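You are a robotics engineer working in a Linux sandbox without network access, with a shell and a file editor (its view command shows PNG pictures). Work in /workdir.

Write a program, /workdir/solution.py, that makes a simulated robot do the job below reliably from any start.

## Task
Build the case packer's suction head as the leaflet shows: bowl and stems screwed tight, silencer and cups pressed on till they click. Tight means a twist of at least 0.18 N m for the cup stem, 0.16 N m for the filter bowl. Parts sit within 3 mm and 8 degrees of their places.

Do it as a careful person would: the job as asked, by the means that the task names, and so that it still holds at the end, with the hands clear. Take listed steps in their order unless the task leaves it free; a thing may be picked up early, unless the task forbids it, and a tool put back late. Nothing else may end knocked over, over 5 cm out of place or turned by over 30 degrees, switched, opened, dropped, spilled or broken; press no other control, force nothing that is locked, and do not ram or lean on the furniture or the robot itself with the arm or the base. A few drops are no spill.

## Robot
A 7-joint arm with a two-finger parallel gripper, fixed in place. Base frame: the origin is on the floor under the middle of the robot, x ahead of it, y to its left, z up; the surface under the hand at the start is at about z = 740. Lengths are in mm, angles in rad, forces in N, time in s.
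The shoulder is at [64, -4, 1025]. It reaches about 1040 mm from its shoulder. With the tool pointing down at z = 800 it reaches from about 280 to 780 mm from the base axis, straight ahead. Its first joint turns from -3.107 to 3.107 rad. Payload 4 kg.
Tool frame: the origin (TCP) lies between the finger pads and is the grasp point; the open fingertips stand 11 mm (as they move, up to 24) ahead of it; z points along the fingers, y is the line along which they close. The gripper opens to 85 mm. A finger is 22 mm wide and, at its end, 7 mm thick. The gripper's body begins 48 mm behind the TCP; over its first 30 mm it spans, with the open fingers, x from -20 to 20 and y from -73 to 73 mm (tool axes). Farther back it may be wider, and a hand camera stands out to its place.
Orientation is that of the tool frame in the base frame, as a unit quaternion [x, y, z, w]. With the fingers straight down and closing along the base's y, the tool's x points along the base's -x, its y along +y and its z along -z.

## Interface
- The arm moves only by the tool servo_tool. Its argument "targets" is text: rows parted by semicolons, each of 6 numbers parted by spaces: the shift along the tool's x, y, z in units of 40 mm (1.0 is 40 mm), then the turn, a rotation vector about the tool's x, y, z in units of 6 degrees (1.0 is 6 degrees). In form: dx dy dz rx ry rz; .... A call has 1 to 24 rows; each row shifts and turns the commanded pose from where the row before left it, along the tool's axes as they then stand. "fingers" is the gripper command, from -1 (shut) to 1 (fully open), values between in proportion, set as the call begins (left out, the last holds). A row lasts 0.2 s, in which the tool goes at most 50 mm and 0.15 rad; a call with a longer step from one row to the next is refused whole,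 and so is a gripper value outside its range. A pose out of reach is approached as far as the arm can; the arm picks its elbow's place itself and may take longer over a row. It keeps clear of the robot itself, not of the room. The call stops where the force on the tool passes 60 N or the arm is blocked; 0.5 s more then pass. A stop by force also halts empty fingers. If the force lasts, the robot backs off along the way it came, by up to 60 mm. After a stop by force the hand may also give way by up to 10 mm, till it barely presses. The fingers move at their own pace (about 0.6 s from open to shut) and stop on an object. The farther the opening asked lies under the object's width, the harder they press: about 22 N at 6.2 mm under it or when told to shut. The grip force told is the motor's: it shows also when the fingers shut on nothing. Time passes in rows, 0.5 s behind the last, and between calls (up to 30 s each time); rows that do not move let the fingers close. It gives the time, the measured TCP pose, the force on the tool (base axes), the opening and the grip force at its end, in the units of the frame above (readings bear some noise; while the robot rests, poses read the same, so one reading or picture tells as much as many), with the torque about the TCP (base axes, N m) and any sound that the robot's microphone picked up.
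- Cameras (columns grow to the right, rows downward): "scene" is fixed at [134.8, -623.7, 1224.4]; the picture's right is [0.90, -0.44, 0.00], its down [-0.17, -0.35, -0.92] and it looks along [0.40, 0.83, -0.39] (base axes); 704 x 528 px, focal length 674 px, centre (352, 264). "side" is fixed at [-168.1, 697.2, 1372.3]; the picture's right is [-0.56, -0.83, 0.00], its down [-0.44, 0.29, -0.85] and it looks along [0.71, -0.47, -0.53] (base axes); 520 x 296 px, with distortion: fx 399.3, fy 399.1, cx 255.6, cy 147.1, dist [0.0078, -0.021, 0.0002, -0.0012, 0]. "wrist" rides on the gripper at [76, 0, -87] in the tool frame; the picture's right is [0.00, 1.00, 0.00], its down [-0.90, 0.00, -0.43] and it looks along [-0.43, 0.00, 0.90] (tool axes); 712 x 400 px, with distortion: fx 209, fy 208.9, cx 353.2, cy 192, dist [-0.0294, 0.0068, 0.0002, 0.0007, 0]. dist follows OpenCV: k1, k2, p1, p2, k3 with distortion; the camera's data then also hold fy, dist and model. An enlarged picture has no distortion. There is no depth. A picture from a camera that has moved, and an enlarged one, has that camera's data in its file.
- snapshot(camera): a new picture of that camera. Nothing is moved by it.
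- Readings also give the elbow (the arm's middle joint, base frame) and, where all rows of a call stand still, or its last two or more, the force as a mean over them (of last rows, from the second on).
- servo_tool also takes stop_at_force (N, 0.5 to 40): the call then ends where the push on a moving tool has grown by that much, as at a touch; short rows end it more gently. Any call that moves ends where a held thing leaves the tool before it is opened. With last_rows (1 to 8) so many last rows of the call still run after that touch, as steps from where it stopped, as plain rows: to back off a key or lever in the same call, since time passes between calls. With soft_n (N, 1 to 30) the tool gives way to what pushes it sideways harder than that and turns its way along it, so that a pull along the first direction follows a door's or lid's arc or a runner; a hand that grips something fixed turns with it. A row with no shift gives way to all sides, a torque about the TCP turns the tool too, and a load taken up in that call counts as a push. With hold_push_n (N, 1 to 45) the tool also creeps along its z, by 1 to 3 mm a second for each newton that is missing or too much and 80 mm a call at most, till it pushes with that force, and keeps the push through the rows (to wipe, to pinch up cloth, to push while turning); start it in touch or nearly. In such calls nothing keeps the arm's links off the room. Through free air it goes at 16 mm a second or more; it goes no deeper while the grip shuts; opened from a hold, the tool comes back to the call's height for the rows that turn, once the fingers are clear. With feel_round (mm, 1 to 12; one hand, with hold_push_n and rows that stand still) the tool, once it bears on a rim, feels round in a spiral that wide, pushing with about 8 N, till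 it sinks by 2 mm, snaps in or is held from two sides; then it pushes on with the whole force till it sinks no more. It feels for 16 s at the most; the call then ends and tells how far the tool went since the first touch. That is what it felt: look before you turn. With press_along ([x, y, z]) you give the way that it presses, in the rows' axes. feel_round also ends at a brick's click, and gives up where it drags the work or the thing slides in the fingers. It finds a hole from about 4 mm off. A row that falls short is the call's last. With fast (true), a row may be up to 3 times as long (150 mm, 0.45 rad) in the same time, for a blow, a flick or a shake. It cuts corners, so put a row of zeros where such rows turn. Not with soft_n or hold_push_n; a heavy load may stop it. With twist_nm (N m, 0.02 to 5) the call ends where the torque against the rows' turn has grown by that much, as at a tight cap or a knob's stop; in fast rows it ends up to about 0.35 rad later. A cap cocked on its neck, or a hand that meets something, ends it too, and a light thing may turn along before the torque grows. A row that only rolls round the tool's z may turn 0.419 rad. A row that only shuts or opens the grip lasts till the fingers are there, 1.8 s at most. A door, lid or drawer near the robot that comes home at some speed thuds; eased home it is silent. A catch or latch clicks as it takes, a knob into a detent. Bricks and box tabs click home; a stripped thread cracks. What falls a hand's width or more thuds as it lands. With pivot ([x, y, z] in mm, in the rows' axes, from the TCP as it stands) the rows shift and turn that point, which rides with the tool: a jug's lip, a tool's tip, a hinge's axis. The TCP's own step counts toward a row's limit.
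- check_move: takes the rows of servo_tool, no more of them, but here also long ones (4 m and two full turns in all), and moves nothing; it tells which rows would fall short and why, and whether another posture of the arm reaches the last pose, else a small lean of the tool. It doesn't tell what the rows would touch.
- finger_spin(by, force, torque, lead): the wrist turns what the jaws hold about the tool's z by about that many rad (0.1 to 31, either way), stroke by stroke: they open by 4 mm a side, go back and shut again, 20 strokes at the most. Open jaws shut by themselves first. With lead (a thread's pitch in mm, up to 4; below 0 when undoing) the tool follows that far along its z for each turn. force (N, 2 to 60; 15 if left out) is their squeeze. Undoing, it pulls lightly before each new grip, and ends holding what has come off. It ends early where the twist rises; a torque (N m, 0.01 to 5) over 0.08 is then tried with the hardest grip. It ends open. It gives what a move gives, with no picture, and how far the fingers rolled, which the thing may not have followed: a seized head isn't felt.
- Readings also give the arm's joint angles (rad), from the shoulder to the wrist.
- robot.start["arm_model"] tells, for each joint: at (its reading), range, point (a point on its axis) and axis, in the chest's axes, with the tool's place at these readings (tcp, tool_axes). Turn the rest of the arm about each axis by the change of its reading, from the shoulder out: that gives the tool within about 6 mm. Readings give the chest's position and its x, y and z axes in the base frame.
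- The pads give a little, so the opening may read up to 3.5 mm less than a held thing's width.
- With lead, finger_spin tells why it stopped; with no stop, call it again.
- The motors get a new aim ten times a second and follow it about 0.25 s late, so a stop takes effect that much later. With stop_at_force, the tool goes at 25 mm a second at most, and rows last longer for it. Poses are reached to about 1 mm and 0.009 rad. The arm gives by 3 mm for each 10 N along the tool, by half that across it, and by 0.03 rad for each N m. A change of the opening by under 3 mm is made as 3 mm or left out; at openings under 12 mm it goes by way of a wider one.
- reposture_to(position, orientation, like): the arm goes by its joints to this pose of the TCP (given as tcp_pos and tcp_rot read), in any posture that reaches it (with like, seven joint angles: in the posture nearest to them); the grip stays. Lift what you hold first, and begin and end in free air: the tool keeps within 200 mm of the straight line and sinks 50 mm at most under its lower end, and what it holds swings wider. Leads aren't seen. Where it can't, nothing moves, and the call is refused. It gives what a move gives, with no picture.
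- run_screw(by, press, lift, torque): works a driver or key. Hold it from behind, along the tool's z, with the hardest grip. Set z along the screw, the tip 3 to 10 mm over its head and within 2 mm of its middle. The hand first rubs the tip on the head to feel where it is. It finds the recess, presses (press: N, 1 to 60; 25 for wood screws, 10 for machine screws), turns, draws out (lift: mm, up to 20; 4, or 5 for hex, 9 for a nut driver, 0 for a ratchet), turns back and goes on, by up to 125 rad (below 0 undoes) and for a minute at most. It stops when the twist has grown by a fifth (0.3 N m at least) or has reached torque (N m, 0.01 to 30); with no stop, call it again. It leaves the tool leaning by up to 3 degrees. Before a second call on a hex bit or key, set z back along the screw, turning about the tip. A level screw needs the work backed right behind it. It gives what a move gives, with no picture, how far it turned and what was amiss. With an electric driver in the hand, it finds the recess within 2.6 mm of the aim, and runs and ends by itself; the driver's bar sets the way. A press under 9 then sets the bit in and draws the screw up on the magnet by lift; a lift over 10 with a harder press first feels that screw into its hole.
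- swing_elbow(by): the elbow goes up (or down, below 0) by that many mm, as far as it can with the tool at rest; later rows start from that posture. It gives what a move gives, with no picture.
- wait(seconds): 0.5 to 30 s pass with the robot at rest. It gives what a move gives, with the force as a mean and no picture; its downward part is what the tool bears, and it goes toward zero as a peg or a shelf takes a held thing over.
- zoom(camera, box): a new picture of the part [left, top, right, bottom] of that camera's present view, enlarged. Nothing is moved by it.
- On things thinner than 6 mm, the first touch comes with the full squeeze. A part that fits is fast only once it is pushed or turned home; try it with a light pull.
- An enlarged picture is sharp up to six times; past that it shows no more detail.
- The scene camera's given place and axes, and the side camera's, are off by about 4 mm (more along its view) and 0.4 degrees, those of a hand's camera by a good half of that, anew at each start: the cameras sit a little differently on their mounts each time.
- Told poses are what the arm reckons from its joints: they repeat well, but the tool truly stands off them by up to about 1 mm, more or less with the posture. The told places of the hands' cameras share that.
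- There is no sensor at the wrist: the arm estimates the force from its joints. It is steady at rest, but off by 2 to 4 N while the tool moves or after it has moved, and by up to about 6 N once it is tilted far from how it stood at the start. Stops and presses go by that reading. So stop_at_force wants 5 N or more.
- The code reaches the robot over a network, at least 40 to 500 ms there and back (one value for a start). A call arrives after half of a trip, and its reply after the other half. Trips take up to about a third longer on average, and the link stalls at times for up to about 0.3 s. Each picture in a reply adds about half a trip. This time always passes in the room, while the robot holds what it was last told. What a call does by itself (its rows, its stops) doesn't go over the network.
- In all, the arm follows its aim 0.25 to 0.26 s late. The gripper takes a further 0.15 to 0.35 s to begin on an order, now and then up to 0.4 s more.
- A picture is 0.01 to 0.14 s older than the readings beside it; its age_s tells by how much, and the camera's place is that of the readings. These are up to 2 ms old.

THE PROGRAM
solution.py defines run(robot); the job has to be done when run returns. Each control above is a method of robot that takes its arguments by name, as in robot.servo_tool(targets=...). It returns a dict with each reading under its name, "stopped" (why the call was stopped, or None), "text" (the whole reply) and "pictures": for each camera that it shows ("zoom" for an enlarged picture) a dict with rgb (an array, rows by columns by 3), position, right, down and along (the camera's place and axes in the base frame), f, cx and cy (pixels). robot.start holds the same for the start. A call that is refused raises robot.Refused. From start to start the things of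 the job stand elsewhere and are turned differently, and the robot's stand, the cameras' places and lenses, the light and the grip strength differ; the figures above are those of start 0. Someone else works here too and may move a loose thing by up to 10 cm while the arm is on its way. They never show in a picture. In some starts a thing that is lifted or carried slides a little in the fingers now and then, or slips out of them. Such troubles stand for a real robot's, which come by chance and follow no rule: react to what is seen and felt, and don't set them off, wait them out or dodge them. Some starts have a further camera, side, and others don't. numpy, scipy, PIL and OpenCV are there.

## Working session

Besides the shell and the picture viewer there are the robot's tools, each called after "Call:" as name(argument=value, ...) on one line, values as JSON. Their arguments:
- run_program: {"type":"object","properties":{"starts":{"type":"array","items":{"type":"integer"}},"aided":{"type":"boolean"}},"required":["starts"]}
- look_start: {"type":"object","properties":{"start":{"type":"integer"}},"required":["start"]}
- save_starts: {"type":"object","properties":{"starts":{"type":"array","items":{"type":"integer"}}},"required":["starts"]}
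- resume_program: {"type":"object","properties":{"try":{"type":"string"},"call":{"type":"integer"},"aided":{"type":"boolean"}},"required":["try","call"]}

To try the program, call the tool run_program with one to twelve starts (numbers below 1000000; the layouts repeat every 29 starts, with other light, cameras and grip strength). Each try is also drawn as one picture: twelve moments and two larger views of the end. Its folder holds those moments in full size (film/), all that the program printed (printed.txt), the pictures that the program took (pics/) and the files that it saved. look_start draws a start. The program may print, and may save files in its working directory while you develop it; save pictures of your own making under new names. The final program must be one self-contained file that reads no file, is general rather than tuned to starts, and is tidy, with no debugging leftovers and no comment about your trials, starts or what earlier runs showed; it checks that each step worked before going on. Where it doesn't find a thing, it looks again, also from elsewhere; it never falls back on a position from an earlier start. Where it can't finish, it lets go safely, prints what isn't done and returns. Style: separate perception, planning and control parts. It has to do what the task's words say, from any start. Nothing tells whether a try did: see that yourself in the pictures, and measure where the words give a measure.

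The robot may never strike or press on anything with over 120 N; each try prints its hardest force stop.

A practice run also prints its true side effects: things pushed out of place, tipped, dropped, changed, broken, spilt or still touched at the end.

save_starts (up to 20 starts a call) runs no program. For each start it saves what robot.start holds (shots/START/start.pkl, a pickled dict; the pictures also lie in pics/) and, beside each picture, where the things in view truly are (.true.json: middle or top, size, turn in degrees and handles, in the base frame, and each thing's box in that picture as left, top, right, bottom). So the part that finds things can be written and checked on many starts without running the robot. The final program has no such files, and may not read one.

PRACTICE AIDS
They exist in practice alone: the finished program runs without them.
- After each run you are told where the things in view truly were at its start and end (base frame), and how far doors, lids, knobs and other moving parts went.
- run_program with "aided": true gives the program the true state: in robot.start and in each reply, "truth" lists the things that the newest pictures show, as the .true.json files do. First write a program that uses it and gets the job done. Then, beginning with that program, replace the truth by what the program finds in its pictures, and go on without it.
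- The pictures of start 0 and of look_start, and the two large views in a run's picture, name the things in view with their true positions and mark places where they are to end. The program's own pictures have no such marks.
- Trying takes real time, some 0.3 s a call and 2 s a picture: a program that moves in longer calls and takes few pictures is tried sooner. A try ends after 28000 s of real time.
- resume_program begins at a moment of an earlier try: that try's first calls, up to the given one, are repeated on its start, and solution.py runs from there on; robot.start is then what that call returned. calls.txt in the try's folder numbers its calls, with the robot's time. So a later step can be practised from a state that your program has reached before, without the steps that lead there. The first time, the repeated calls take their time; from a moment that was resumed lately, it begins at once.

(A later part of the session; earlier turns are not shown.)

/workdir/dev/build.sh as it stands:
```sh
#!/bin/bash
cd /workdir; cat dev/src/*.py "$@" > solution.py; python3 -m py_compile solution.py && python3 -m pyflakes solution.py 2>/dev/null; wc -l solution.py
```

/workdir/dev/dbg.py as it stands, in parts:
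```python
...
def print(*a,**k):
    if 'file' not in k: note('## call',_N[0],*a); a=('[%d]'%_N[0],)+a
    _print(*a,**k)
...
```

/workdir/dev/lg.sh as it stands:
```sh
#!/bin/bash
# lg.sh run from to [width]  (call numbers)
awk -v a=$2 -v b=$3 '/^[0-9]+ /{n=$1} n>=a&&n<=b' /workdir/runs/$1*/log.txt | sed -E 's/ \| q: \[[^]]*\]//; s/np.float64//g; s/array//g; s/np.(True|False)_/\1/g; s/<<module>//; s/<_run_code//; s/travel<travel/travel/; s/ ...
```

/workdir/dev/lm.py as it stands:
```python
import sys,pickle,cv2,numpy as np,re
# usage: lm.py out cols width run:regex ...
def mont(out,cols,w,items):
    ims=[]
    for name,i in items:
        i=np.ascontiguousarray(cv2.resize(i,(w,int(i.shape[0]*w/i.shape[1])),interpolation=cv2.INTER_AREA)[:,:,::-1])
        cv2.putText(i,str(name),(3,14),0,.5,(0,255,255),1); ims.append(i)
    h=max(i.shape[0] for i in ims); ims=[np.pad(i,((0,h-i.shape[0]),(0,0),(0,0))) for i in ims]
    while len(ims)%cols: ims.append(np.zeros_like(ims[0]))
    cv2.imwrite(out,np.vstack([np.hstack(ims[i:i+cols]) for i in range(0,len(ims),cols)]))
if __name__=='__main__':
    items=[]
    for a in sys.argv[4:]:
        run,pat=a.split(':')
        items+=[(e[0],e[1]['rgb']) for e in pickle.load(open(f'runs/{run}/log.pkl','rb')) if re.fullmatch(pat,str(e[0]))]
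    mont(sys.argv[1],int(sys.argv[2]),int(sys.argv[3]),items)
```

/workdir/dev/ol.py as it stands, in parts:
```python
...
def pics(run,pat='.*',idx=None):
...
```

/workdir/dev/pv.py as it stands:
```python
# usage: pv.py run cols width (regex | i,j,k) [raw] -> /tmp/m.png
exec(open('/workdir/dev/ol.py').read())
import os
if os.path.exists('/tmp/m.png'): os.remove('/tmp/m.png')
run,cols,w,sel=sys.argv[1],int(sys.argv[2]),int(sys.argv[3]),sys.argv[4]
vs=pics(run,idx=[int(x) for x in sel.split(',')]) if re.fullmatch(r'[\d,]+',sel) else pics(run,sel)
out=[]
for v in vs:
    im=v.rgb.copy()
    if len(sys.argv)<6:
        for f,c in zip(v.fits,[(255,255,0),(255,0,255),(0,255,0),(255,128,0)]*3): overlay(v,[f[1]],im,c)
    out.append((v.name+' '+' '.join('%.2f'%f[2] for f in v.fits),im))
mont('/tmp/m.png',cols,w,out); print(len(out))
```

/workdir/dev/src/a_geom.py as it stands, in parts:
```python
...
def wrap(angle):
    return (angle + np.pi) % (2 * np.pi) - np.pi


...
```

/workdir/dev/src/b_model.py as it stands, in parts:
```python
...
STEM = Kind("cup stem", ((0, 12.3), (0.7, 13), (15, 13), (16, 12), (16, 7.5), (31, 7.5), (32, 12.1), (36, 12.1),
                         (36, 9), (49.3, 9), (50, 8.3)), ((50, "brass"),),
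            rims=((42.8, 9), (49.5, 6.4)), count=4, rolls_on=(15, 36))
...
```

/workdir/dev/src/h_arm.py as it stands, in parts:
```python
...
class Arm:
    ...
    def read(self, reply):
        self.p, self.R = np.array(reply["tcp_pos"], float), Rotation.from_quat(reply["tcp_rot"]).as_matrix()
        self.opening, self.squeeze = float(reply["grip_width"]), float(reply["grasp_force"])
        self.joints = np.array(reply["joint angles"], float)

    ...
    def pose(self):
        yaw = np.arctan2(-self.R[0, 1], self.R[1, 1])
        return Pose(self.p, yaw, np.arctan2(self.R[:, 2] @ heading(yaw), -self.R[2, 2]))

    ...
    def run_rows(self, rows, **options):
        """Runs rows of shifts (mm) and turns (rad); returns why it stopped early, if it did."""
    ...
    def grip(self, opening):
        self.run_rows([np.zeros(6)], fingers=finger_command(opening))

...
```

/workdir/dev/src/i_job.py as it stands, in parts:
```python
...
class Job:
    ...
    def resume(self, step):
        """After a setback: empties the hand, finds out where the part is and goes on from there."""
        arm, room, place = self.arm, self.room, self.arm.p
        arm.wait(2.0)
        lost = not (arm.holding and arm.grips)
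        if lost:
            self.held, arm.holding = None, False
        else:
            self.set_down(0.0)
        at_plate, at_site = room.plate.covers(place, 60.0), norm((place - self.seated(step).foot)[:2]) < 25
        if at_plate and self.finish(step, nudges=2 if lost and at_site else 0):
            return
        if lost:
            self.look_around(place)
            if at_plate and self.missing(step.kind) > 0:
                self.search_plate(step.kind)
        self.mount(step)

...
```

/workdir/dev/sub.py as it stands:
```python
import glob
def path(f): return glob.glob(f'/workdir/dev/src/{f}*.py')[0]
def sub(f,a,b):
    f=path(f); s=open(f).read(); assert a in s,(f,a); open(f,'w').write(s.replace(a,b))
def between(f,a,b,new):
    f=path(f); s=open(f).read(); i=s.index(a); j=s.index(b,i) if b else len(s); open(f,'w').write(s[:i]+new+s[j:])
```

```bash
cd /workdir; dev/lg.sh 024_start10 402 412 200;  dev/lg.sh 024_start10 430 439 200; python3 dev/pv.py 024_start10 4 400 'examine<revisit|align' >/dev/null; cat > /tmp/a.py <<'E'
exec(open('/workdir/dev/ol.py').read())
vs=[v for v in pics('024_start10','examine<revisit') if v.e['n']>400]+[v for v in pics('024_start16','examine<revisit') if v.e['n']>450]
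mont('/tmp/m.png',4,400,[(v.name+' %.2f'%v.fits[0][2],v.rgb) for v in vs])
E
python3 /tmp/a.py
```

```text
402 zoom measure_held<take pic 112 
 fit cup 2 at [415.53 0.34 786.42] d_tool [-0.36 0.46 0. ] turn 0.0 match 0.87 seen 0.79
 fit cup 3 at [415.89 0.25 786.77] d_tool [ 0. 0.55 -0.34] turn 1.0 match 0.90 seen 0.78
 measure_held True held [ 0.24 0.43 28. ] [-0.01 -0. -1. ]
403 servo travel<align {'n': 12} 1279.2 | [638.0 187.0 960.7] | F: [-0.7 0.1 0.2] | w: 36.5 | g: 1.9
404 zoom align<resume pic 113 
 fit cup 2 at [638.71 186.71 932.88] d_tool [-0.06 -0.12 -0. ] turn 0.0 match 0.93 seen 0.78
 fit cup 3 at [638.76 186.77 932.85] d_tool [-0. -0.16 0.03] turn 0.2 match 0.89 seen 0.78
 measure_held True held [ 0.18 0.28 28. ] [-0.01 0. -1. ]
 fit stem 2 at [639.65 187.88 821. ] d_tool [ 0.76 -0.48 0. ] turn 0.0 match 0.69 seen 0.69
 site_offset [0.58 0.69 0. ]
405 servo creep<lower {saf: 8.0 'n': 11} 1282.7 | [639.3 188.0 911.8] | F: [0.8 -0.3 -0.2] | w: 36.5 | g: 1.6
406 servo lower<slip_on {saf: 6.0 'n': 20} 1286.6 | [639.2 188.2 886.3] | F: [0.2 1.5 0.4] | w: 36.5 | g: 1.8 | stopped in row 17: the held thing left the tool; the commanded pose is now the measured 
 lower foot 50.8
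407 servo grip<release {'fingers': 0.01 'n': 1} 1287.9 | [639.3 188.2 886.2] | F: [0.5 1.3 0.5] | w: 43.3 | g: 0.0
408 wait wait<slip_on {'seconds': 1.0} 1289.6 | [639.3 188.2 886.3] | F: [0.4 1.4 0.5] | w: 43.3 | g: 0.0
409 servo travel<revisit {'fingers': 0.41 'n': 4} 1291.2 | [639.4 187.6 940.9] | F: [-1.7 1.0 1.6] | w: 60.4 | g: 0.1
410 zoom examine<revisit pic 114 
 fit cup 2 at [639.63 187.96 855.27] d_tool [-0. -0.08 8.88] turn 0.0 match 0.54 seen 1.00
 examine None
411 servo travel<nudge {'fingers': 0.98 'n': 14} 1295.0 | [638.9 187.0 940.5] | F: [-0.6 -0.5 -0.3] | w: 84.4 | g: 0.0
412 servo creep<nudge {saf: 8.0 'n': 12} 1298.1 | [639.5 189.0 880.7] | F: [-1.6 -1.2 1.4] | w: 84.4 | g: 0.1
430 zoom measure_held<take pic 118 
 fit cup 2 at [ 705.42 -250.3 787.21] d_tool [-0.63 0.2 0. ] turn 0.0 match 0.95 seen 0.79
 fit cup 3 at [ 706.02 -250.52 787.87] d_tool [ 0. 0.19 -0.65] turn 1.3 match 0.86 seen 0.78
 measure_held True held [-1.1 0.19 27.5 ] [-0. -0. -1.]
431 servo travel<align {'n': 13} 1331.5 | [553.0 10.9 961.6] | F: [-0.8 -1.6 1.9] | w: 36.9 | g: 1.5
432 zoom align pic 119 
 fit cup 2 at [551.88 10.8 933.68] d_tool [-0.03 -0.06 0. ] turn 0.0 match 0.96 seen 0.78
 fit cup 3 at [551.91 10.8 933.66] d_tool [ 0. -0.05 0.02] turn 0.0 match 0.96 seen 0.78
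 measure_held True held [-1.13 0.12 27.5 ] [-0. -0. -1.]
 fit stem 2 at [554.09 11.81 821. ] d_tool [ 1.89 -0.15 -0.01] turn 0.0 match 0.71 seen 0.69
 site_offset [1.89 0.2 0. ]
433 servo creep<lower {saf: 8.0 'n': 11} 1334.9 | [554.6 11.8 911.2] | F: [-0.3 -0.3 0.0] | w: 36.9 | g: 2.3
434 servo lower<slip_on {saf: 6.0 'n': 20} 1339.0 | [555.9 12.8 885.5] | F: [-0.2 1.0 3.5] | w: 36.9 | g: 2.5 | stopped in row 18: the held thing left the tool; the commanded pose is now the measured 
 lower foot 50.5
435 servo grip<release {'fingers': 0.01 'n': 1} 1340.1 | [555.9 12.6 885.7] | F: [-2.0 -0.3 0.1] | w: 42.9 | g: 0.0
436 wait wait<slip_on {'seconds': 1.0} 1341.8 | [556.0 12.6 885.8] | F: [-2.0 -0.4 0.2] | w: 42.9 | g: 0.1
437 servo travel<revisit {'fingers': 0.41 'n': 4} 1343.3 | [551.9 11.5 940.7] | F: [0.1 2.0 1.6] | w: 60.8 | g: 0.1
438 zoom examine<revisit pic 120 
 fit cup 2 at [554.1 11.31 857.42] d_tool [0. 0.5 6.73] turn 0.0 match 0.12 seen 1.00
 examine None
439 servo travel<nudge {'fingers': 0.98 'n': 13} 1347.1 | [554.0 12.1 940.6] | F: [-2.3 0.0 -0.4] | w: 84.7 | g: 0.2
```

View /tmp/m.png

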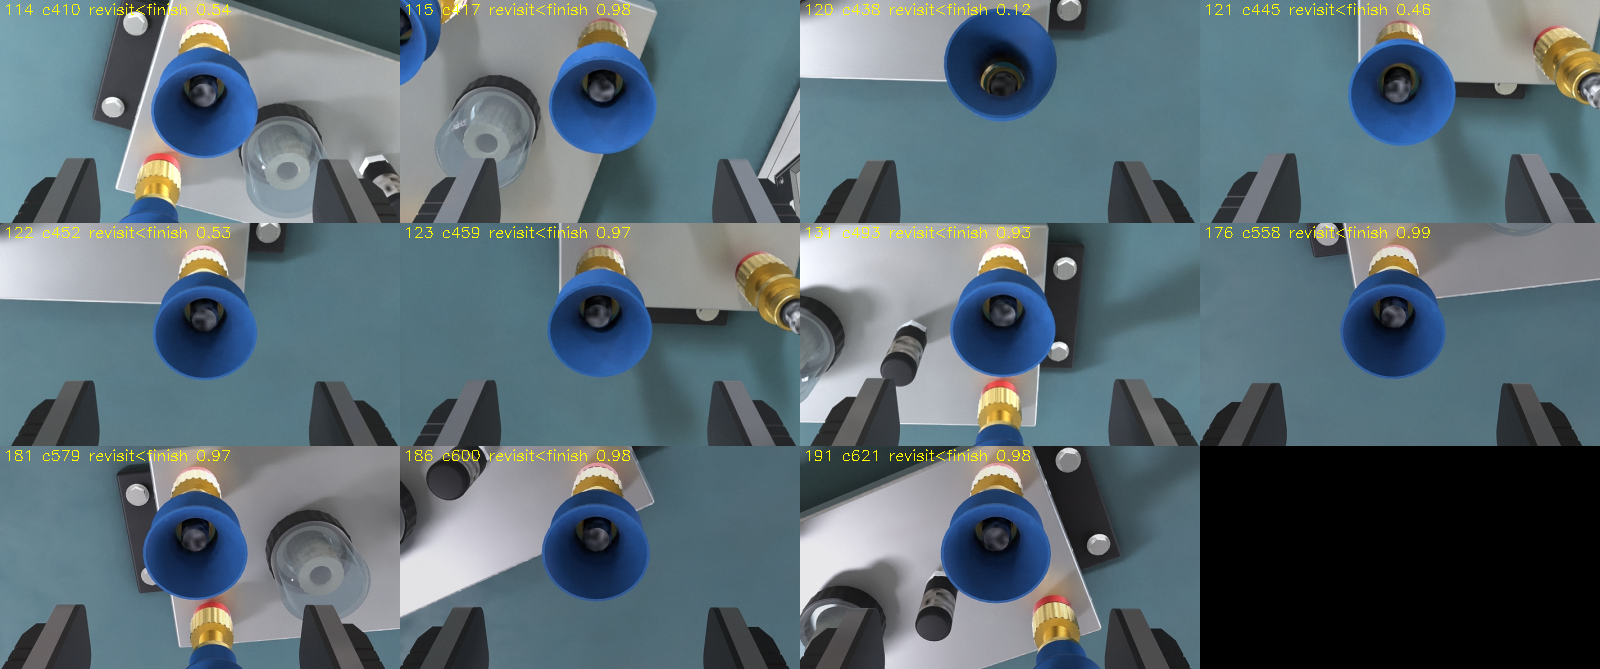

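```bash
cd /workdir; cat > /tmp/p.py <<'E'
exec(open('/workdir/dev/sub.py').read())
sub('i','nudges=2 if lost and at_site else 0','nudges=2 if at_site and (lost or step.kind.soft) else 0')
E
python3 /tmp/p.py; cat > dev/x4.py <<'E'

_screw=Job.screw
def _audited(job,step):
    _screw(job,step)
    arm=job.arm
    tz=lambda: arm.reply['wrist_torque'][2]
    def roll(a,n=1): return arm.run_rows([np.r_[0,0,0,0,0,a/n]]*n)
    if sum(s.kind is STEM for s in job.done)>1: return
    arm.grip(0); g=arm.squeeze; arm.grip(2*step.kind.radius+9)
    if g>27: return
    out=[]
    for sgn in (1,-1,1):
        for i in range(3): roll(.04*sgn); out.append(tz())
    print('AUDIT',step.kind.name,'grip',g,'free',out)
    arm.grip(0); y0=arm.pose.yaw
    for sgn,n in ((1,8),(-1,14)):
        out=[]
        for i in range(n):
            roll(.035*sgn); out.append('%.0f:%.2f'%(np.degrees(wrap(arm.pose.yaw-y0)),tz()))
        print(' '.join(out),arm.sounds)
    _screw(job,step)
Job.screw=_audited
E
dev/build.sh dev/dbg.py dev/x4.py
```

```text
2284 solution.py
```

Call:
run_program(starts=[7,8,11,18,19,29,30,31,32,33,34,35])

```text
start 7: the program ran to its end; ended at 2820 s after 603 calls; force stops 0; side effects: none; picture: runs/025_start7/film.png
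truly, at the start (base frame, mm): spacer ring middle [599.0, 131.0, 744.0], turned 16.0 degrees; dust strainer middle [535.0, -435.0, 749.0], turned 175.0 degrees; spacer ring middle [622.0, 270.0, 744.0], turned -8.0 degrees; dust strainer middle [488.0, -496.0, 749.0], turned -52.0 degrees; spacer ring middle [770.0, -210.0, 744.0], turned 136.0 degrees; dust strainer middle [486.0, -241.0, 749.0], turned 119.0 degrees; spacer ring middle [775.0, 4.0, 744.0], turned -90.0 degrees; filter element middle [467.0, 236.0, 758.0], turned -131.0 degrees; cup stem middle [828.0, 199.0, 752.0], turned -93.0 degrees; suction cup middle [587.0, -353.0, 759.0], turned 91.0 degrees; cup stem middle [535.0, 319.0, 752.0], turned -104.0 degrees; suction cup middle [436.0, -487.0, 759.0], turned -146.0 degrees; cup stem middle [702.0, 225.0, 752.0], turned -143.0 degrees; suction cup middle [530.0, -285.0, 759.0], turned -3.0 degrees; cup stem middle [860.0, 102.0, 752.0], turned 36.0 degrees; suction cup middle [450.0, -374.0, 759.0], turned -106.0 degrees
truly, at the end (base frame, mm): spacer ring middle [603.0, -62.0, 792.0], turned -53.0 degrees; dust strainer middle [688.0, -62.0, 847.0], turned -148.0 degrees; spacer ring middle [688.0, -62.0, 792.0], turned 16.0 degrees; dust strainer middle [602.0, -239.0, 847.0], turned -27.0 degrees; spacer ring middle [689.0, -237.0, 792.0], turned 98.0 degrees; dust strainer middle [602.0, -63.0, 847.0], turned 140.0 degrees; spacer ring middle [602.0, -239.0, 792.0], turned -42.0 degrees; dust strainer middle [688.0, -238.0, 847.0], turned 137.0 degrees; filter element middle [645.0, -122.0, 806.0], turned -173.0 degrees; cup stem middle [688.0, -62.0, 821.0], turned -95.0 degrees; suction cup middle [602.0, -62.0, 852.0], turned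 119.0 degrees; cup stem middle [602.0, -238.0, 821.0], turned -126.0 degrees; suction cup middle [688.0, -238.0, 852.0], turned -114.0 degrees; cup stem middle [602.0, -62.0, 821.0], turned 68.0 degrees; suction cup middle [688.0, -62.0, 852.0], turned 29.0 degrees; cup stem middle [688.0, -238.0, 821.0], turned 59.0 degrees
[102] AUDIT filter bowl grip 21.3 free [0.09, 0.05, 0.07, 0.05, 0.11, 0.09, 0.09, 0.1, 0.03]
[111] -2:0.17 -4:0.23 -5:0.56 -7:0.65 -9:0.74 -11:0.55 -13:0.60 -15:0.62 []
[125] -15:-0.13 -12:-0.10 -11:-0.13 -8:-0.08 -7:-0.15 -4:0.02 -2:-0.01 -1:-0.22 1:-0.14 3:-0.08 6:-0.03 8:-0.06 9:-0.06 12:-0.02 []
[273] AUDIT cup stem grip 20.7 free [0.09, 0.11, 0.13, 0.14, 0.03, 0.03, 0.14, 0.07, 0.14]
[282] -2:0.29 -4:0.31 -6:0.11 -8:0.19 -10:0.12 -12:0.03 -14:0.03 -16:0.12 []
[296] -14:-0.13 -13:-0.07 -10:-0.14 -8:-0.07 -6:-0.07 -4:-0.03 -2:-0.04 -0:-0.06 2:-0.10 4:-0.06 6:0.12 8:0.03 10:-0.07 12:-0.25 []
[341] AUDIT cup stem grip 21.0 free [-0.02, 0.04, 0.06, 0.05, 0.12, 0.21, 0.15, 0.15, 0.23]
[350] -2:0.39 -4:0.25 -6:0.18 -8:0.22 -10:0.15 -12:0.14 -14:0.14 -16:0.11 []
[364] -15:-0.19 -13:-0.12 -10:-0.12 -8:-0.08 -7:-0.10 -4:-0.13 -2:-0.10 -0:-0.04 2:0.03 4:0.02 6:0.02 8:0.03 10:0.04 12:0.05 []
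[603] The suction head is built.
real 2868 s, cpu 126 s

start 8: the program did not end by itself; ended at 77 s after 51 calls; force stops 0; side effects: none; picture: runs/025_start8/film.png
truly, at the start (base frame, mm): spacer ring middle [864.0, 235.0, 744.0], turned -64.0 degrees; dust strainer middle [737.0, -230.0, 749.0], turned 11.0 degrees; spacer ring middle [561.0, 387.0, 744.0], turned -67.0 degrees; dust strainer middle [451.0, -322.0, 749.0], turned 41.0 degrees; spacer ring middle [555.0, 308.0, 744.0], turned 171.0 degrees; dust strainer middle [510.0, -316.0, 749.0], turned 63.0 degrees; spacer ring middle [722.0, 96.0, 744.0], turned -9.0 degrees; filter element middle [740.0, 47.0, 758.0], turned -139.0 degrees; cup stem middle [586.0, 435.0, 752.0], turned 94.0 degrees; suction cup middle [636.0, -201.0, 759.0], turned 61.0 degrees; cup stem middle [767.0, 162.0, 752.0], turned -1.0 degrees; suction cup middle [351.0, -258.0, 759.0], turned 69.0 degrees; cup stem middle [671.0, 180.0, 752.0], turned -96.0 degrees; suction cup middle [756.0, -323.0, 759.0], turned 35.0 degrees; cup stem middle [704.0, 292.0, 752.0], turned 161.0 degrees; suction cup middle [480.0, -175.0, 759.0], turned -4.0 degrees
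truly, at the end (base frame, mm): spacer ring middle [864.0, 235.0, 744.0], turned -64.0 degrees; dust strainer middle [737.0, -230.0, 749.0], turned 11.0 degrees; spacer ring middle [561.0, 387.0, 744.0], turned -67.0 degrees; dust strainer middle [451.0, -322.0, 749.0], turned 41.0 degrees; spacer ring middle [555.0, 308.0, 744.0], turned 171.0 degrees; dust strainer middle [510.0, -316.0, 749.0], turned 63.0 degrees; spacer ring middle [722.0, 96.0, 744.0], turned -9.0 degrees; dust strainer middle [724.0, 3.0, 749.0], turned 52.0 degrees; filter element middle [740.0, 47.0, 758.0], turned -139.0 degrees; cup stem middle [586.0, 435.0, 752.0], turned 94.0 degrees; suction cup middle [636.0, -201.0, 759.0], turned 61.0 degrees; cup stem middle [767.0, 162.0, 752.0], turned -1.0 degrees; suction cup middle [351.0, -258.0, 759.0], turned 69.0 degrees; cup stem middle [671.0, 180.0, 752.0], turned -96.0 degrees; suction cup middle [756.0, -323.0, 759.0], turned 35.0 degrees; cup stem middle [704.0, 292.0, 752.0], turned 161.0 degrees

start 11: the simulator could not run this start; take another

start 18: the program did not end by itself; ended at 60 s after 50 calls; force stops 0; side effects: none; picture: runs/025_start18/film.png
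truly, at the start (base frame, mm): spacer ring middle [736.0, -101.0, 744.0], turned 123.0 degrees; dust strainer middle [545.0, -620.0, 749.0], turned -165.0 degrees; dust strainer middle [495.0, -202.0, 749.0], turned -4.0 degrees; spacer ring middle [776.0, 154.0, 744.0], turned -68.0 degrees; dust strainer middle [819.0, -476.0, 749.0], turned 28.0 degrees; spacer ring middle [693.0, 124.0, 744.0], turned 100.0 degrees; dust strainer middle [420.0, -542.0, 749.0], turned 158.0 degrees; filter element middle [588.0, 3.0, 758.0], turned 78.0 degrees; cup stem middle [673.0, 45.0, 752.0], turned -21.0 degrees; suction cup middle [438.0, -683.0, 759.0], turned 102.0 degrees; cup stem middle [575.0, 284.0, 752.0], turned 146.0 degrees; suction cup middle [670.0, -399.0, 759.0], turned 101.0 degrees; cup stem middle [417.0, 6.0, 752.0], turned 17.0 degrees; suction cup middle [354.0, -458.0, 759.0], turned -140.0 degrees; cup stem middle [606.0, 175.0, 752.0], turned -85.0 degrees; suction cup middle [500.0, -450.0, 759.0], turned 169.0 degrees
truly, at the end (base frame, mm): spacer ring middle [736.0, -101.0, 744.0], turned 123.0 degrees; dust strainer middle [545.0, -620.0, 749.0], turned -165.0 degrees; dust strainer middle [495.0, -202.0, 749.0], turned -4.0 degrees; spacer ring middle [776.0, 154.0, 744.0], turned -68.0 degrees; dust strainer middle [819.0, -476.0, 749.0], turned 28.0 degrees; spacer ring middle [693.0, 124.0, 744.0], turned 100.0 degrees; dust strainer middle [420.0, -542.0, 749.0], turned 158.0 degrees; filter element middle [588.0, 3.0, 758.0], turned 78.0 degrees; cup stem middle [673.0, 45.0, 752.0], turned -21.0 degrees; suction cup middle [438.0, -683.0, 759.0], turned 102.0 degrees; cup stem middle [575.0, 284.0, 752.0], turned 146.0 degrees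; suction cup middle [670.0, -399.0, 759.0], turned 101.0 degrees; cup stem middle [417.0, 6.0, 752.0], turned 17.0 degrees; suction cup middle [354.0, -458.0, 759.0], turned -140.0 degrees; cup stem middle [606.0, 175.0, 752.0], turned -85.0 degrees; suction cup middle [500.0, -450.0, 759.0], turned 169.0 degrees

start 19: the program did not end by itself; ended at 112 s after 55 calls; force stops 0; side effects: none; picture: runs/025_start19/film.png
truly, at the start (base frame, mm): spacer ring middle [766.0, 25.0, 744.0], turned 111.0 degrees; dust strainer middle [423.0, -398.0, 749.0], turned -41.0 degrees; spacer ring middle [697.0, 235.0, 744.0], turned -66.0 degrees; dust strainer middle [552.0, -295.0, 749.0], turned -70.0 degrees; spacer ring middle [634.0, 229.0, 744.0], turned -156.0 degrees; dust strainer middle [549.0, 68.0, 749.0], turned -23.0 degrees; spacer ring middle [352.0, 294.0, 744.0], turned -86.0 degrees; dust strainer middle [544.0, -57.0, 749.0], turned 86.0 degrees; filter element middle [794.0, 121.0, 758.0], turned -45.0 degrees; cup stem middle [515.0, 438.0, 752.0], turned 80.0 degrees; suction cup middle [724.0, -325.0, 759.0], turned -155.0 degrees; cup stem middle [652.0, 149.0, 752.0], turned 153.0 degrees; suction cup middle [612.0, -320.0, 759.0], turned -111.0 degrees; cup stem middle [594.0, 293.0, 752.0], turned 82.0 degrees; suction cup middle [619.0, -398.0, 759.0], turned -21.0 degrees; cup stem middle [554.0, 135.0, 752.0], turned 170.0 degrees
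truly, at the end (base frame, mm): spacer ring middle [766.0, 25.0, 744.0], turned 111.0 degrees; dust strainer middle [423.0, -398.0, 749.0], turned -41.0 degrees; spacer ring middle [697.0, 235.0, 744.0], turned -66.0 degrees; dust strainer middle [552.0, -295.0, 749.0], turned -70.0 degrees; spacer ring middle [634.0, 229.0, 744.0], turned -156.0 degrees; dust strainer middle [549.0, 68.0, 749.0], turned -23.0 degrees; spacer ring middle [352.0, 294.0, 744.0], turned -86.0 degrees; dust strainer middle [544.0, -57.0, 749.0], turned 86.0 degrees; filter element middle [794.0, 121.0, 758.0], turned -45.0 degrees; cup stem middle [515.0, 438.0, 752.0], turned 80.0 degrees; suction cup middle [724.0, -325.0, 759.0], turned -155.0 degrees; cup stem middle [652.0, 149.0, 752.0], turned 153.0 degrees; suction cup middle [612.0, -320.0, 759.0], turned -111.0 degrees; cup stem middle [594.0, 293.0, 752.0], turned 82.0 degrees; suction cup middle [619.0, -398.0, 759.0], turned -21.0 degrees; cup stem middle [554.0, 135.0, 752.0], turned 170.0 degrees

start 29: the simulator could not run this start; take another

start 30: the program ran to its end; ended at 1782 s after 505 calls; force stops 0; side effects: none; picture: runs/025_start30/film.png
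truly, at the start (base frame, mm): spacer ring middle [554.0, 407.0, 744.0], turned -28.0 degrees; dust strainer middle [539.0, 54.0, 749.0], turned -160.0 degrees; spacer ring middle [748.0, 53.0, 744.0], turned -61.0 degrees; spacer ring middle [724.0, 122.0, 744.0], turned -111.0 degrees; dust strainer middle [565.0, -310.0, 749.0], turned 127.0 degrees; spacer ring middle [442.0, 187.0, 744.0], turned -75.0 degrees; dust strainer middle [635.0, -350.0, 749.0], turned -76.0 degrees; filter element middle [777.0, -94.0, 758.0], turned 179.0 degrees; cup stem middle [510.0, -14.0, 752.0], turned -83.0 degrees; suction cup middle [679.0, -337.0, 759.0], turned -92.0 degrees; cup stem middle [576.0, 160.0, 752.0], turned -12.0 degrees; suction cup middle [678.0, -269.0, 759.0], turned -11.0 degrees; cup stem middle [460.0, 60.0, 752.0], turned -105.0 degrees; suction cup middle [732.0, -443.0, 759.0], turned 121.0 degrees; cup stem middle [440.0, 124.0, 752.0], turned 168.0 degrees; suction cup middle [533.0, -216.0, 759.0], turned -62.0 degrees
truly, at the end (base frame, mm): spacer ring middle [688.0, -138.0, 792.0], turned -112.0 degrees; dust strainer middle [687.0, 38.0, 847.0], turned -178.0 degrees; spacer ring middle [688.0, 38.0, 792.0], turned -18.0 degrees; dust strainer middle [602.0, 38.0, 847.0], turned -2.0 degrees; spacer ring middle [602.0, 38.0, 792.0], turned -163.0 degrees; dust strainer middle [603.0, -138.0, 847.0], turned 144.0 degrees; spacer ring middle [602.0, -137.0, 792.0], turned -70.0 degrees; dust strainer middle [688.0, -138.0, 847.0], turned -72.0 degrees; filter element middle [646.0, -22.0, 806.0], turned -178.0 degrees; cup stem middle [688.0, 38.0, 821.0], turned -97.0 degrees; suction cup middle [602.0, -138.0, 852.0], turned -86.0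 degrees; cup stem middle [688.0, -138.0, 821.0], turned -109.0 degrees; suction cup middle [688.0, 38.0, 852.0], turned 15.0 degrees; cup stem middle [602.0, -138.0, 821.0], turned -115.0 degrees; suction cup middle [688.0, -138.0, 852.0], turned 139.0 degrees; cup stem middle [602.0, 38.0, 821.0], turned 85.0 degrees
[440] Setback: the part slipped in the fingers.
[505] The suction head is built.
real 2142 s, cpu 145 s

start 31: the program ran to its end; ended at 1852 s after 558 calls; force stops 0; side effects: none; picture: runs/025_start31/film.png
truly, at the start (base frame, mm): spacer ring middle [557.0, 237.0, 744.0], turned -97.0 degrees; dust strainer middle [564.0, 38.0, 749.0], turned -167.0 degrees; spacer ring middle [756.0, 79.0, 744.0], turned -18.0 degrees; dust strainer middle [511.0, -274.0, 749.0], turned -4.0 degrees; spacer ring middle [600.0, 384.0, 744.0], turned 129.0 degrees; dust strainer middle [719.0, -299.0, 749.0], turned -117.0 degrees; spacer ring middle [496.0, -95.0, 744.0], turned 110.0 degrees; dust strainer middle [518.0, -134.0, 749.0], turned -113.0 degrees; filter element middle [537.0, -49.0, 758.0], turned -89.0 degrees; cup stem middle [604.0, 124.0, 752.0], turned 18.0 degrees; suction cup middle [793.0, -405.0, 759.0], turned -106.0 degrees; cup stem middle [679.0, 163.0, 752.0], turned -31.0 degrees; suction cup middle [414.0, -464.0, 759.0], turned 80.0 degrees; cup stem middle [493.0, -30.0, 752.0], turned -174.0 degrees; suction cup middle [524.0, -350.0, 759.0], turned -101.0 degrees; cup stem middle [727.0, 283.0, 752.0], turned 27.0 degrees
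truly, at the end (base frame, mm): spacer ring middle [689.0, -12.0, 792.0], turned -79.0 degrees; dust strainer middle [602.0, -188.0, 847.0], turned 80.0 degrees; spacer ring middle [688.0, -189.0, 792.0], turned -71.0 degrees; dust strainer middle [534.0, -245.0, 746.0], turned -24.0 degrees; spacer ring middle [603.0, -189.0, 792.0], turned 135.0 degrees; dust strainer middle [688.0, -188.0, 847.0], turned -110.0 degrees; spacer ring middle [603.0, -12.0, 792.0], turned 99.0 degrees; dust strainer middle [689.0, -12.0, 847.0], turned -112.0 degrees; filter element middle [645.0, -72.0, 806.0], turned -113.0 degrees; cup stem middle [602.0, -188.0, 821.0], turned -94.0 degrees; suction cup middle [688.0, -188.0, 852.0], turned -89.0 degrees; cup stem middle [602.0, -12.0, 821.0], turned -104.0 degrees; suction cup middle [602.0, -188.0, 852.0], turned 114.0 degrees; cup stem middle [688.0, -12.0, 821.0], turned 108.0 degrees; suction cup middle [688.0, -12.0, 852.0], turned -66.0 degrees; cup stem middle [688.0, -188.0, 821.0], turned -61.0 degrees
[272] Setback: the part slipped in the fingers.
[286] Setback: the part slipped in the fingers.
[350] Setback: the part slipped in the fingers.
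[402] Setback: the part slipped in the fingers.
[558] The suction head is built.
real 2246 s, cpu 151 s

start 32: the simulator could not run this start; take another

start 33: the program ran to its end; ended at 168 s after 85 calls; force stops 0; side effects: none; picture: runs/025_start33/film.png
truly, at the start (base frame, mm): spacer ring middle [439.0, 97.0, 744.0], turned 149.0 degrees; dust strainer middle [750.0, -331.0, 749.0], turned 155.0 degrees; dust strainer middle [690.0, -323.0, 749.0], turned -108.0 degrees; spacer ring middle [460.0, 379.0, 744.0], turned -75.0 degrees; dust strainer middle [520.0, -333.0, 749.0], turned -138.0 degrees; spacer ring middle [621.0, 262.0, 744.0], turned 162.0 degrees; dust strainer middle [419.0, -84.0, 749.0], turned 11.0 degrees; filter element middle [668.0, 365.0, 758.0], turned 78.0 degrees; cup stem middle [632.0, 529.0, 752.0], turned -82.0 degrees; suction cup middle [443.0, -29.0, 759.0], turned -174.0 degrees; cup stem middle [325.0, 163.0, 752.0], turned -89.0 degrees; suction cup middle [460.0, -470.0, 759.0], turned -62.0 degrees; cup stem middle [679.0, 152.0, 752.0], turned -127.0 degrees; suction cup middle [506.0, 2.0, 759.0], turned 107.0 degrees; cup stem middle [688.0, 303.0, 752.0], turned 160.0 degrees; suction cup middle [694.0, -253.0, 759.0], turned -176.0 degrees
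truly, at the end (base frame, mm): spacer ring middle [439.0, 97.0, 744.0], turned 149.0 degrees; dust strainer middle [750.0, -331.0, 749.0], turned 155.0 degrees; dust strainer middle [690.0, -323.0, 749.0], turned -108.0 degrees; spacer ring middle [460.0, 379.0, 744.0], turned -75.0 degrees; dust strainer middle [520.0, -333.0, 749.0], turned -138.0 degrees; spacer ring middle [621.0, 262.0, 744.0], turned 162.0 degrees; dust strainer middle [419.0, -84.0, 749.0], turned 11.0 degrees; filter element middle [668.0, 365.0, 758.0], turned 78.0 degrees; cup stem middle [632.0, 529.0, 752.0], turned -82.0 degrees; suction cup middle [443.0, -29.0, 759.0], turned -174.0 degrees; cup stem middle [325.0, 163.0, 752.0], turned -89.0 degrees; suction cup middle [460.0, -470.0, 759.0], turned -62.0 degrees; cup stem middle [679.0, 152.0, 752.0], turned -127.0 degrees; suction cup middle [506.0, 2.0, 759.0], turned 107.0 degrees; cup stem middle [688.0, 303.0, 752.0], turned 160.0 degrees; suction cup middle [694.0, -253.0, 759.0], turned -176.0 degrees
[83] Stopped: the plate was not found.
[85] Not mounted: filter element, filter bowl, silencer, spacer ring, spacer ring, spacer ring, spacer ring, cup stem, cup stem, cup stem, cup stem, dust strainer, dust strainer, dust strainer, dust strainer, suction cup, suction cup, suction cup, suction cup.
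real 815 s, cpu 68 s

start 34: the program ran to its end; ended at 1969 s after 609 calls; force stops 0; side effects: none; picture: runs/025_start34/film.png
truly, at the start (base frame, mm): spacer ring middle [569.0, 14.0, 744.0], turned -22.0 degrees; dust strainer middle [685.0, -555.0, 749.0], turned -109.0 degrees; spacer ring middle [653.0, 160.0, 744.0], turned -120.0 degrees; dust strainer middle [785.0, -585.0, 749.0], turned 173.0 degrees; spacer ring middle [681.0, -112.0, 744.0], turned 38.0 degrees; dust strainer middle [473.0, -554.0, 749.0], turned 64.0 degrees; spacer ring middle [495.0, 217.0, 744.0], turned 76.0 degrees; filter element middle [490.0, -89.0, 758.0], turned -43.0 degrees; cup stem middle [670.0, -47.0, 752.0], turned -131.0 degrees; suction cup middle [732.0, -446.0, 759.0], turned 94.0 degrees; cup stem middle [412.0, 100.0, 752.0], turned -55.0 degrees; suction cup middle [474.0, -198.0, 759.0], turned 111.0 degrees; cup stem middle [381.0, 173.0, 752.0], turned -143.0 degrees; suction cup middle [592.0, -662.0, 759.0], turned -67.0 degrees; cup stem middle [640.0, 45.0, 752.0], turned -154.0 degrees; suction cup middle [330.0, -292.0, 759.0], turned 79.0 degrees
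truly, at the end (base frame, mm): spacer ring middle [553.0, -112.0, 792.0], turned -68.0 degrees; dust strainer middle [638.0, -113.0, 847.0], turned -79.0 degrees; spacer ring middle [637.0, -112.0, 792.0], turned -92.0 degrees; dust strainer middle [552.0, -288.0, 847.0], turned -178.0 degrees; spacer ring middle [637.0, -288.0, 792.0], turned -5.0 degrees; dust strainer middle [552.0, -112.0, 847.0], turned 104.0 degrees; spacer ring middle [552.0, -288.0, 792.0], turned 94.0 degrees; dust strainer middle [638.0, -288.0, 847.0], turned 34.0 degrees; filter element middle [596.0, -172.0, 806.0], turned -50.0 degrees; cup stem middle [552.0, -112.0, 821.0], turned -125.0 degrees; suction cup middle [552.0, -288.0, 852.0], turned 114.0 degrees; cup stem middle [638.0, -288.0, 821.0], turned -125.0 degrees; suction cup middle [552.0, -112.0, 852.0], turned 127.0 degrees; cup stem middle [552.0, -288.0, 821.0], turned 52.0 degrees; suction cup middle [638.0, -288.0, 852.0], turned -42.0 degrees; cup stem middle [638.0, -112.0, 821.0], turned -68.0 degrees
[555] Setback: the suction cup did not go home.
[604] Setback: the suction cup is not at its place.
[609] The suction head is built.
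real 2372 s, cpu 158 s

start 35: the simulator could not run this start; take another
```

```bash
cd /workdir; ls runs | tail -30; for s in 8 18 19 11 29 32 35; do echo "== $s"; ls runs/025_start$s; tail -n 5 runs/025_start$s/printed.txt; tail -n 3 runs/025_start$s/calls.txt | cut -c1-200; done; free -m; nproc
```

```text
020_start7
020_start8
020_start9
021_start5
022_start5
023_start5
024_start10
024_start11
024_start12
024_start13
024_start14
024_start15
024_start16
024_start17
024_start6
024_start7
024_start8
024_start9
025_start11
025_start18
025_start19
025_start29
025_start30
025_start31
025_start32
025_start33
025_start34
025_start35
025_start7
025_start8
== 8
calls.txt
film
film.png
log.txt
pics
printed.txt
solution.py
49 72.5 s servo_tool
50 73.1 s snapshot
51 76.9 s servo_tool
== 18
calls.txt
film
film.png
log.txt
pics
printed.txt
solution.py
48 57.1 s snapshot
49 59.8 s servo_tool
50 59.9 s snapshot
== 19
calls.txt
film
film.png
log.txt
pics
printed.txt
solution.py
53 100.9 s servo_tool
54 101.3 s snapshot
55 112.2 s servo_tool
== 11
log.txt
pics
printed.txt
solution.py
== 29
log.txt
pics
printed.txt
solution.py
== 32
log.txt
pics
printed.txt
solution.py
== 35
log.txt
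pics
printed.txt
solution.py
               total        used        free      shared  buff/cache   available
Mem:            3984         362        3611          13         236        3622
Swap:              0           0           0
2tail: cannot open 'runs/025_start11/calls.txt' for reading: No such file or directory
tail: cannot open 'runs/025_start29/calls.txt' for reading: No such file or directory
tail: cannot open 'runs/025_start32/calls.txt' for reading: No such file or directory
tail: cannot open 'runs/025_start35/calls.txt' for reading: No such file or directory
```

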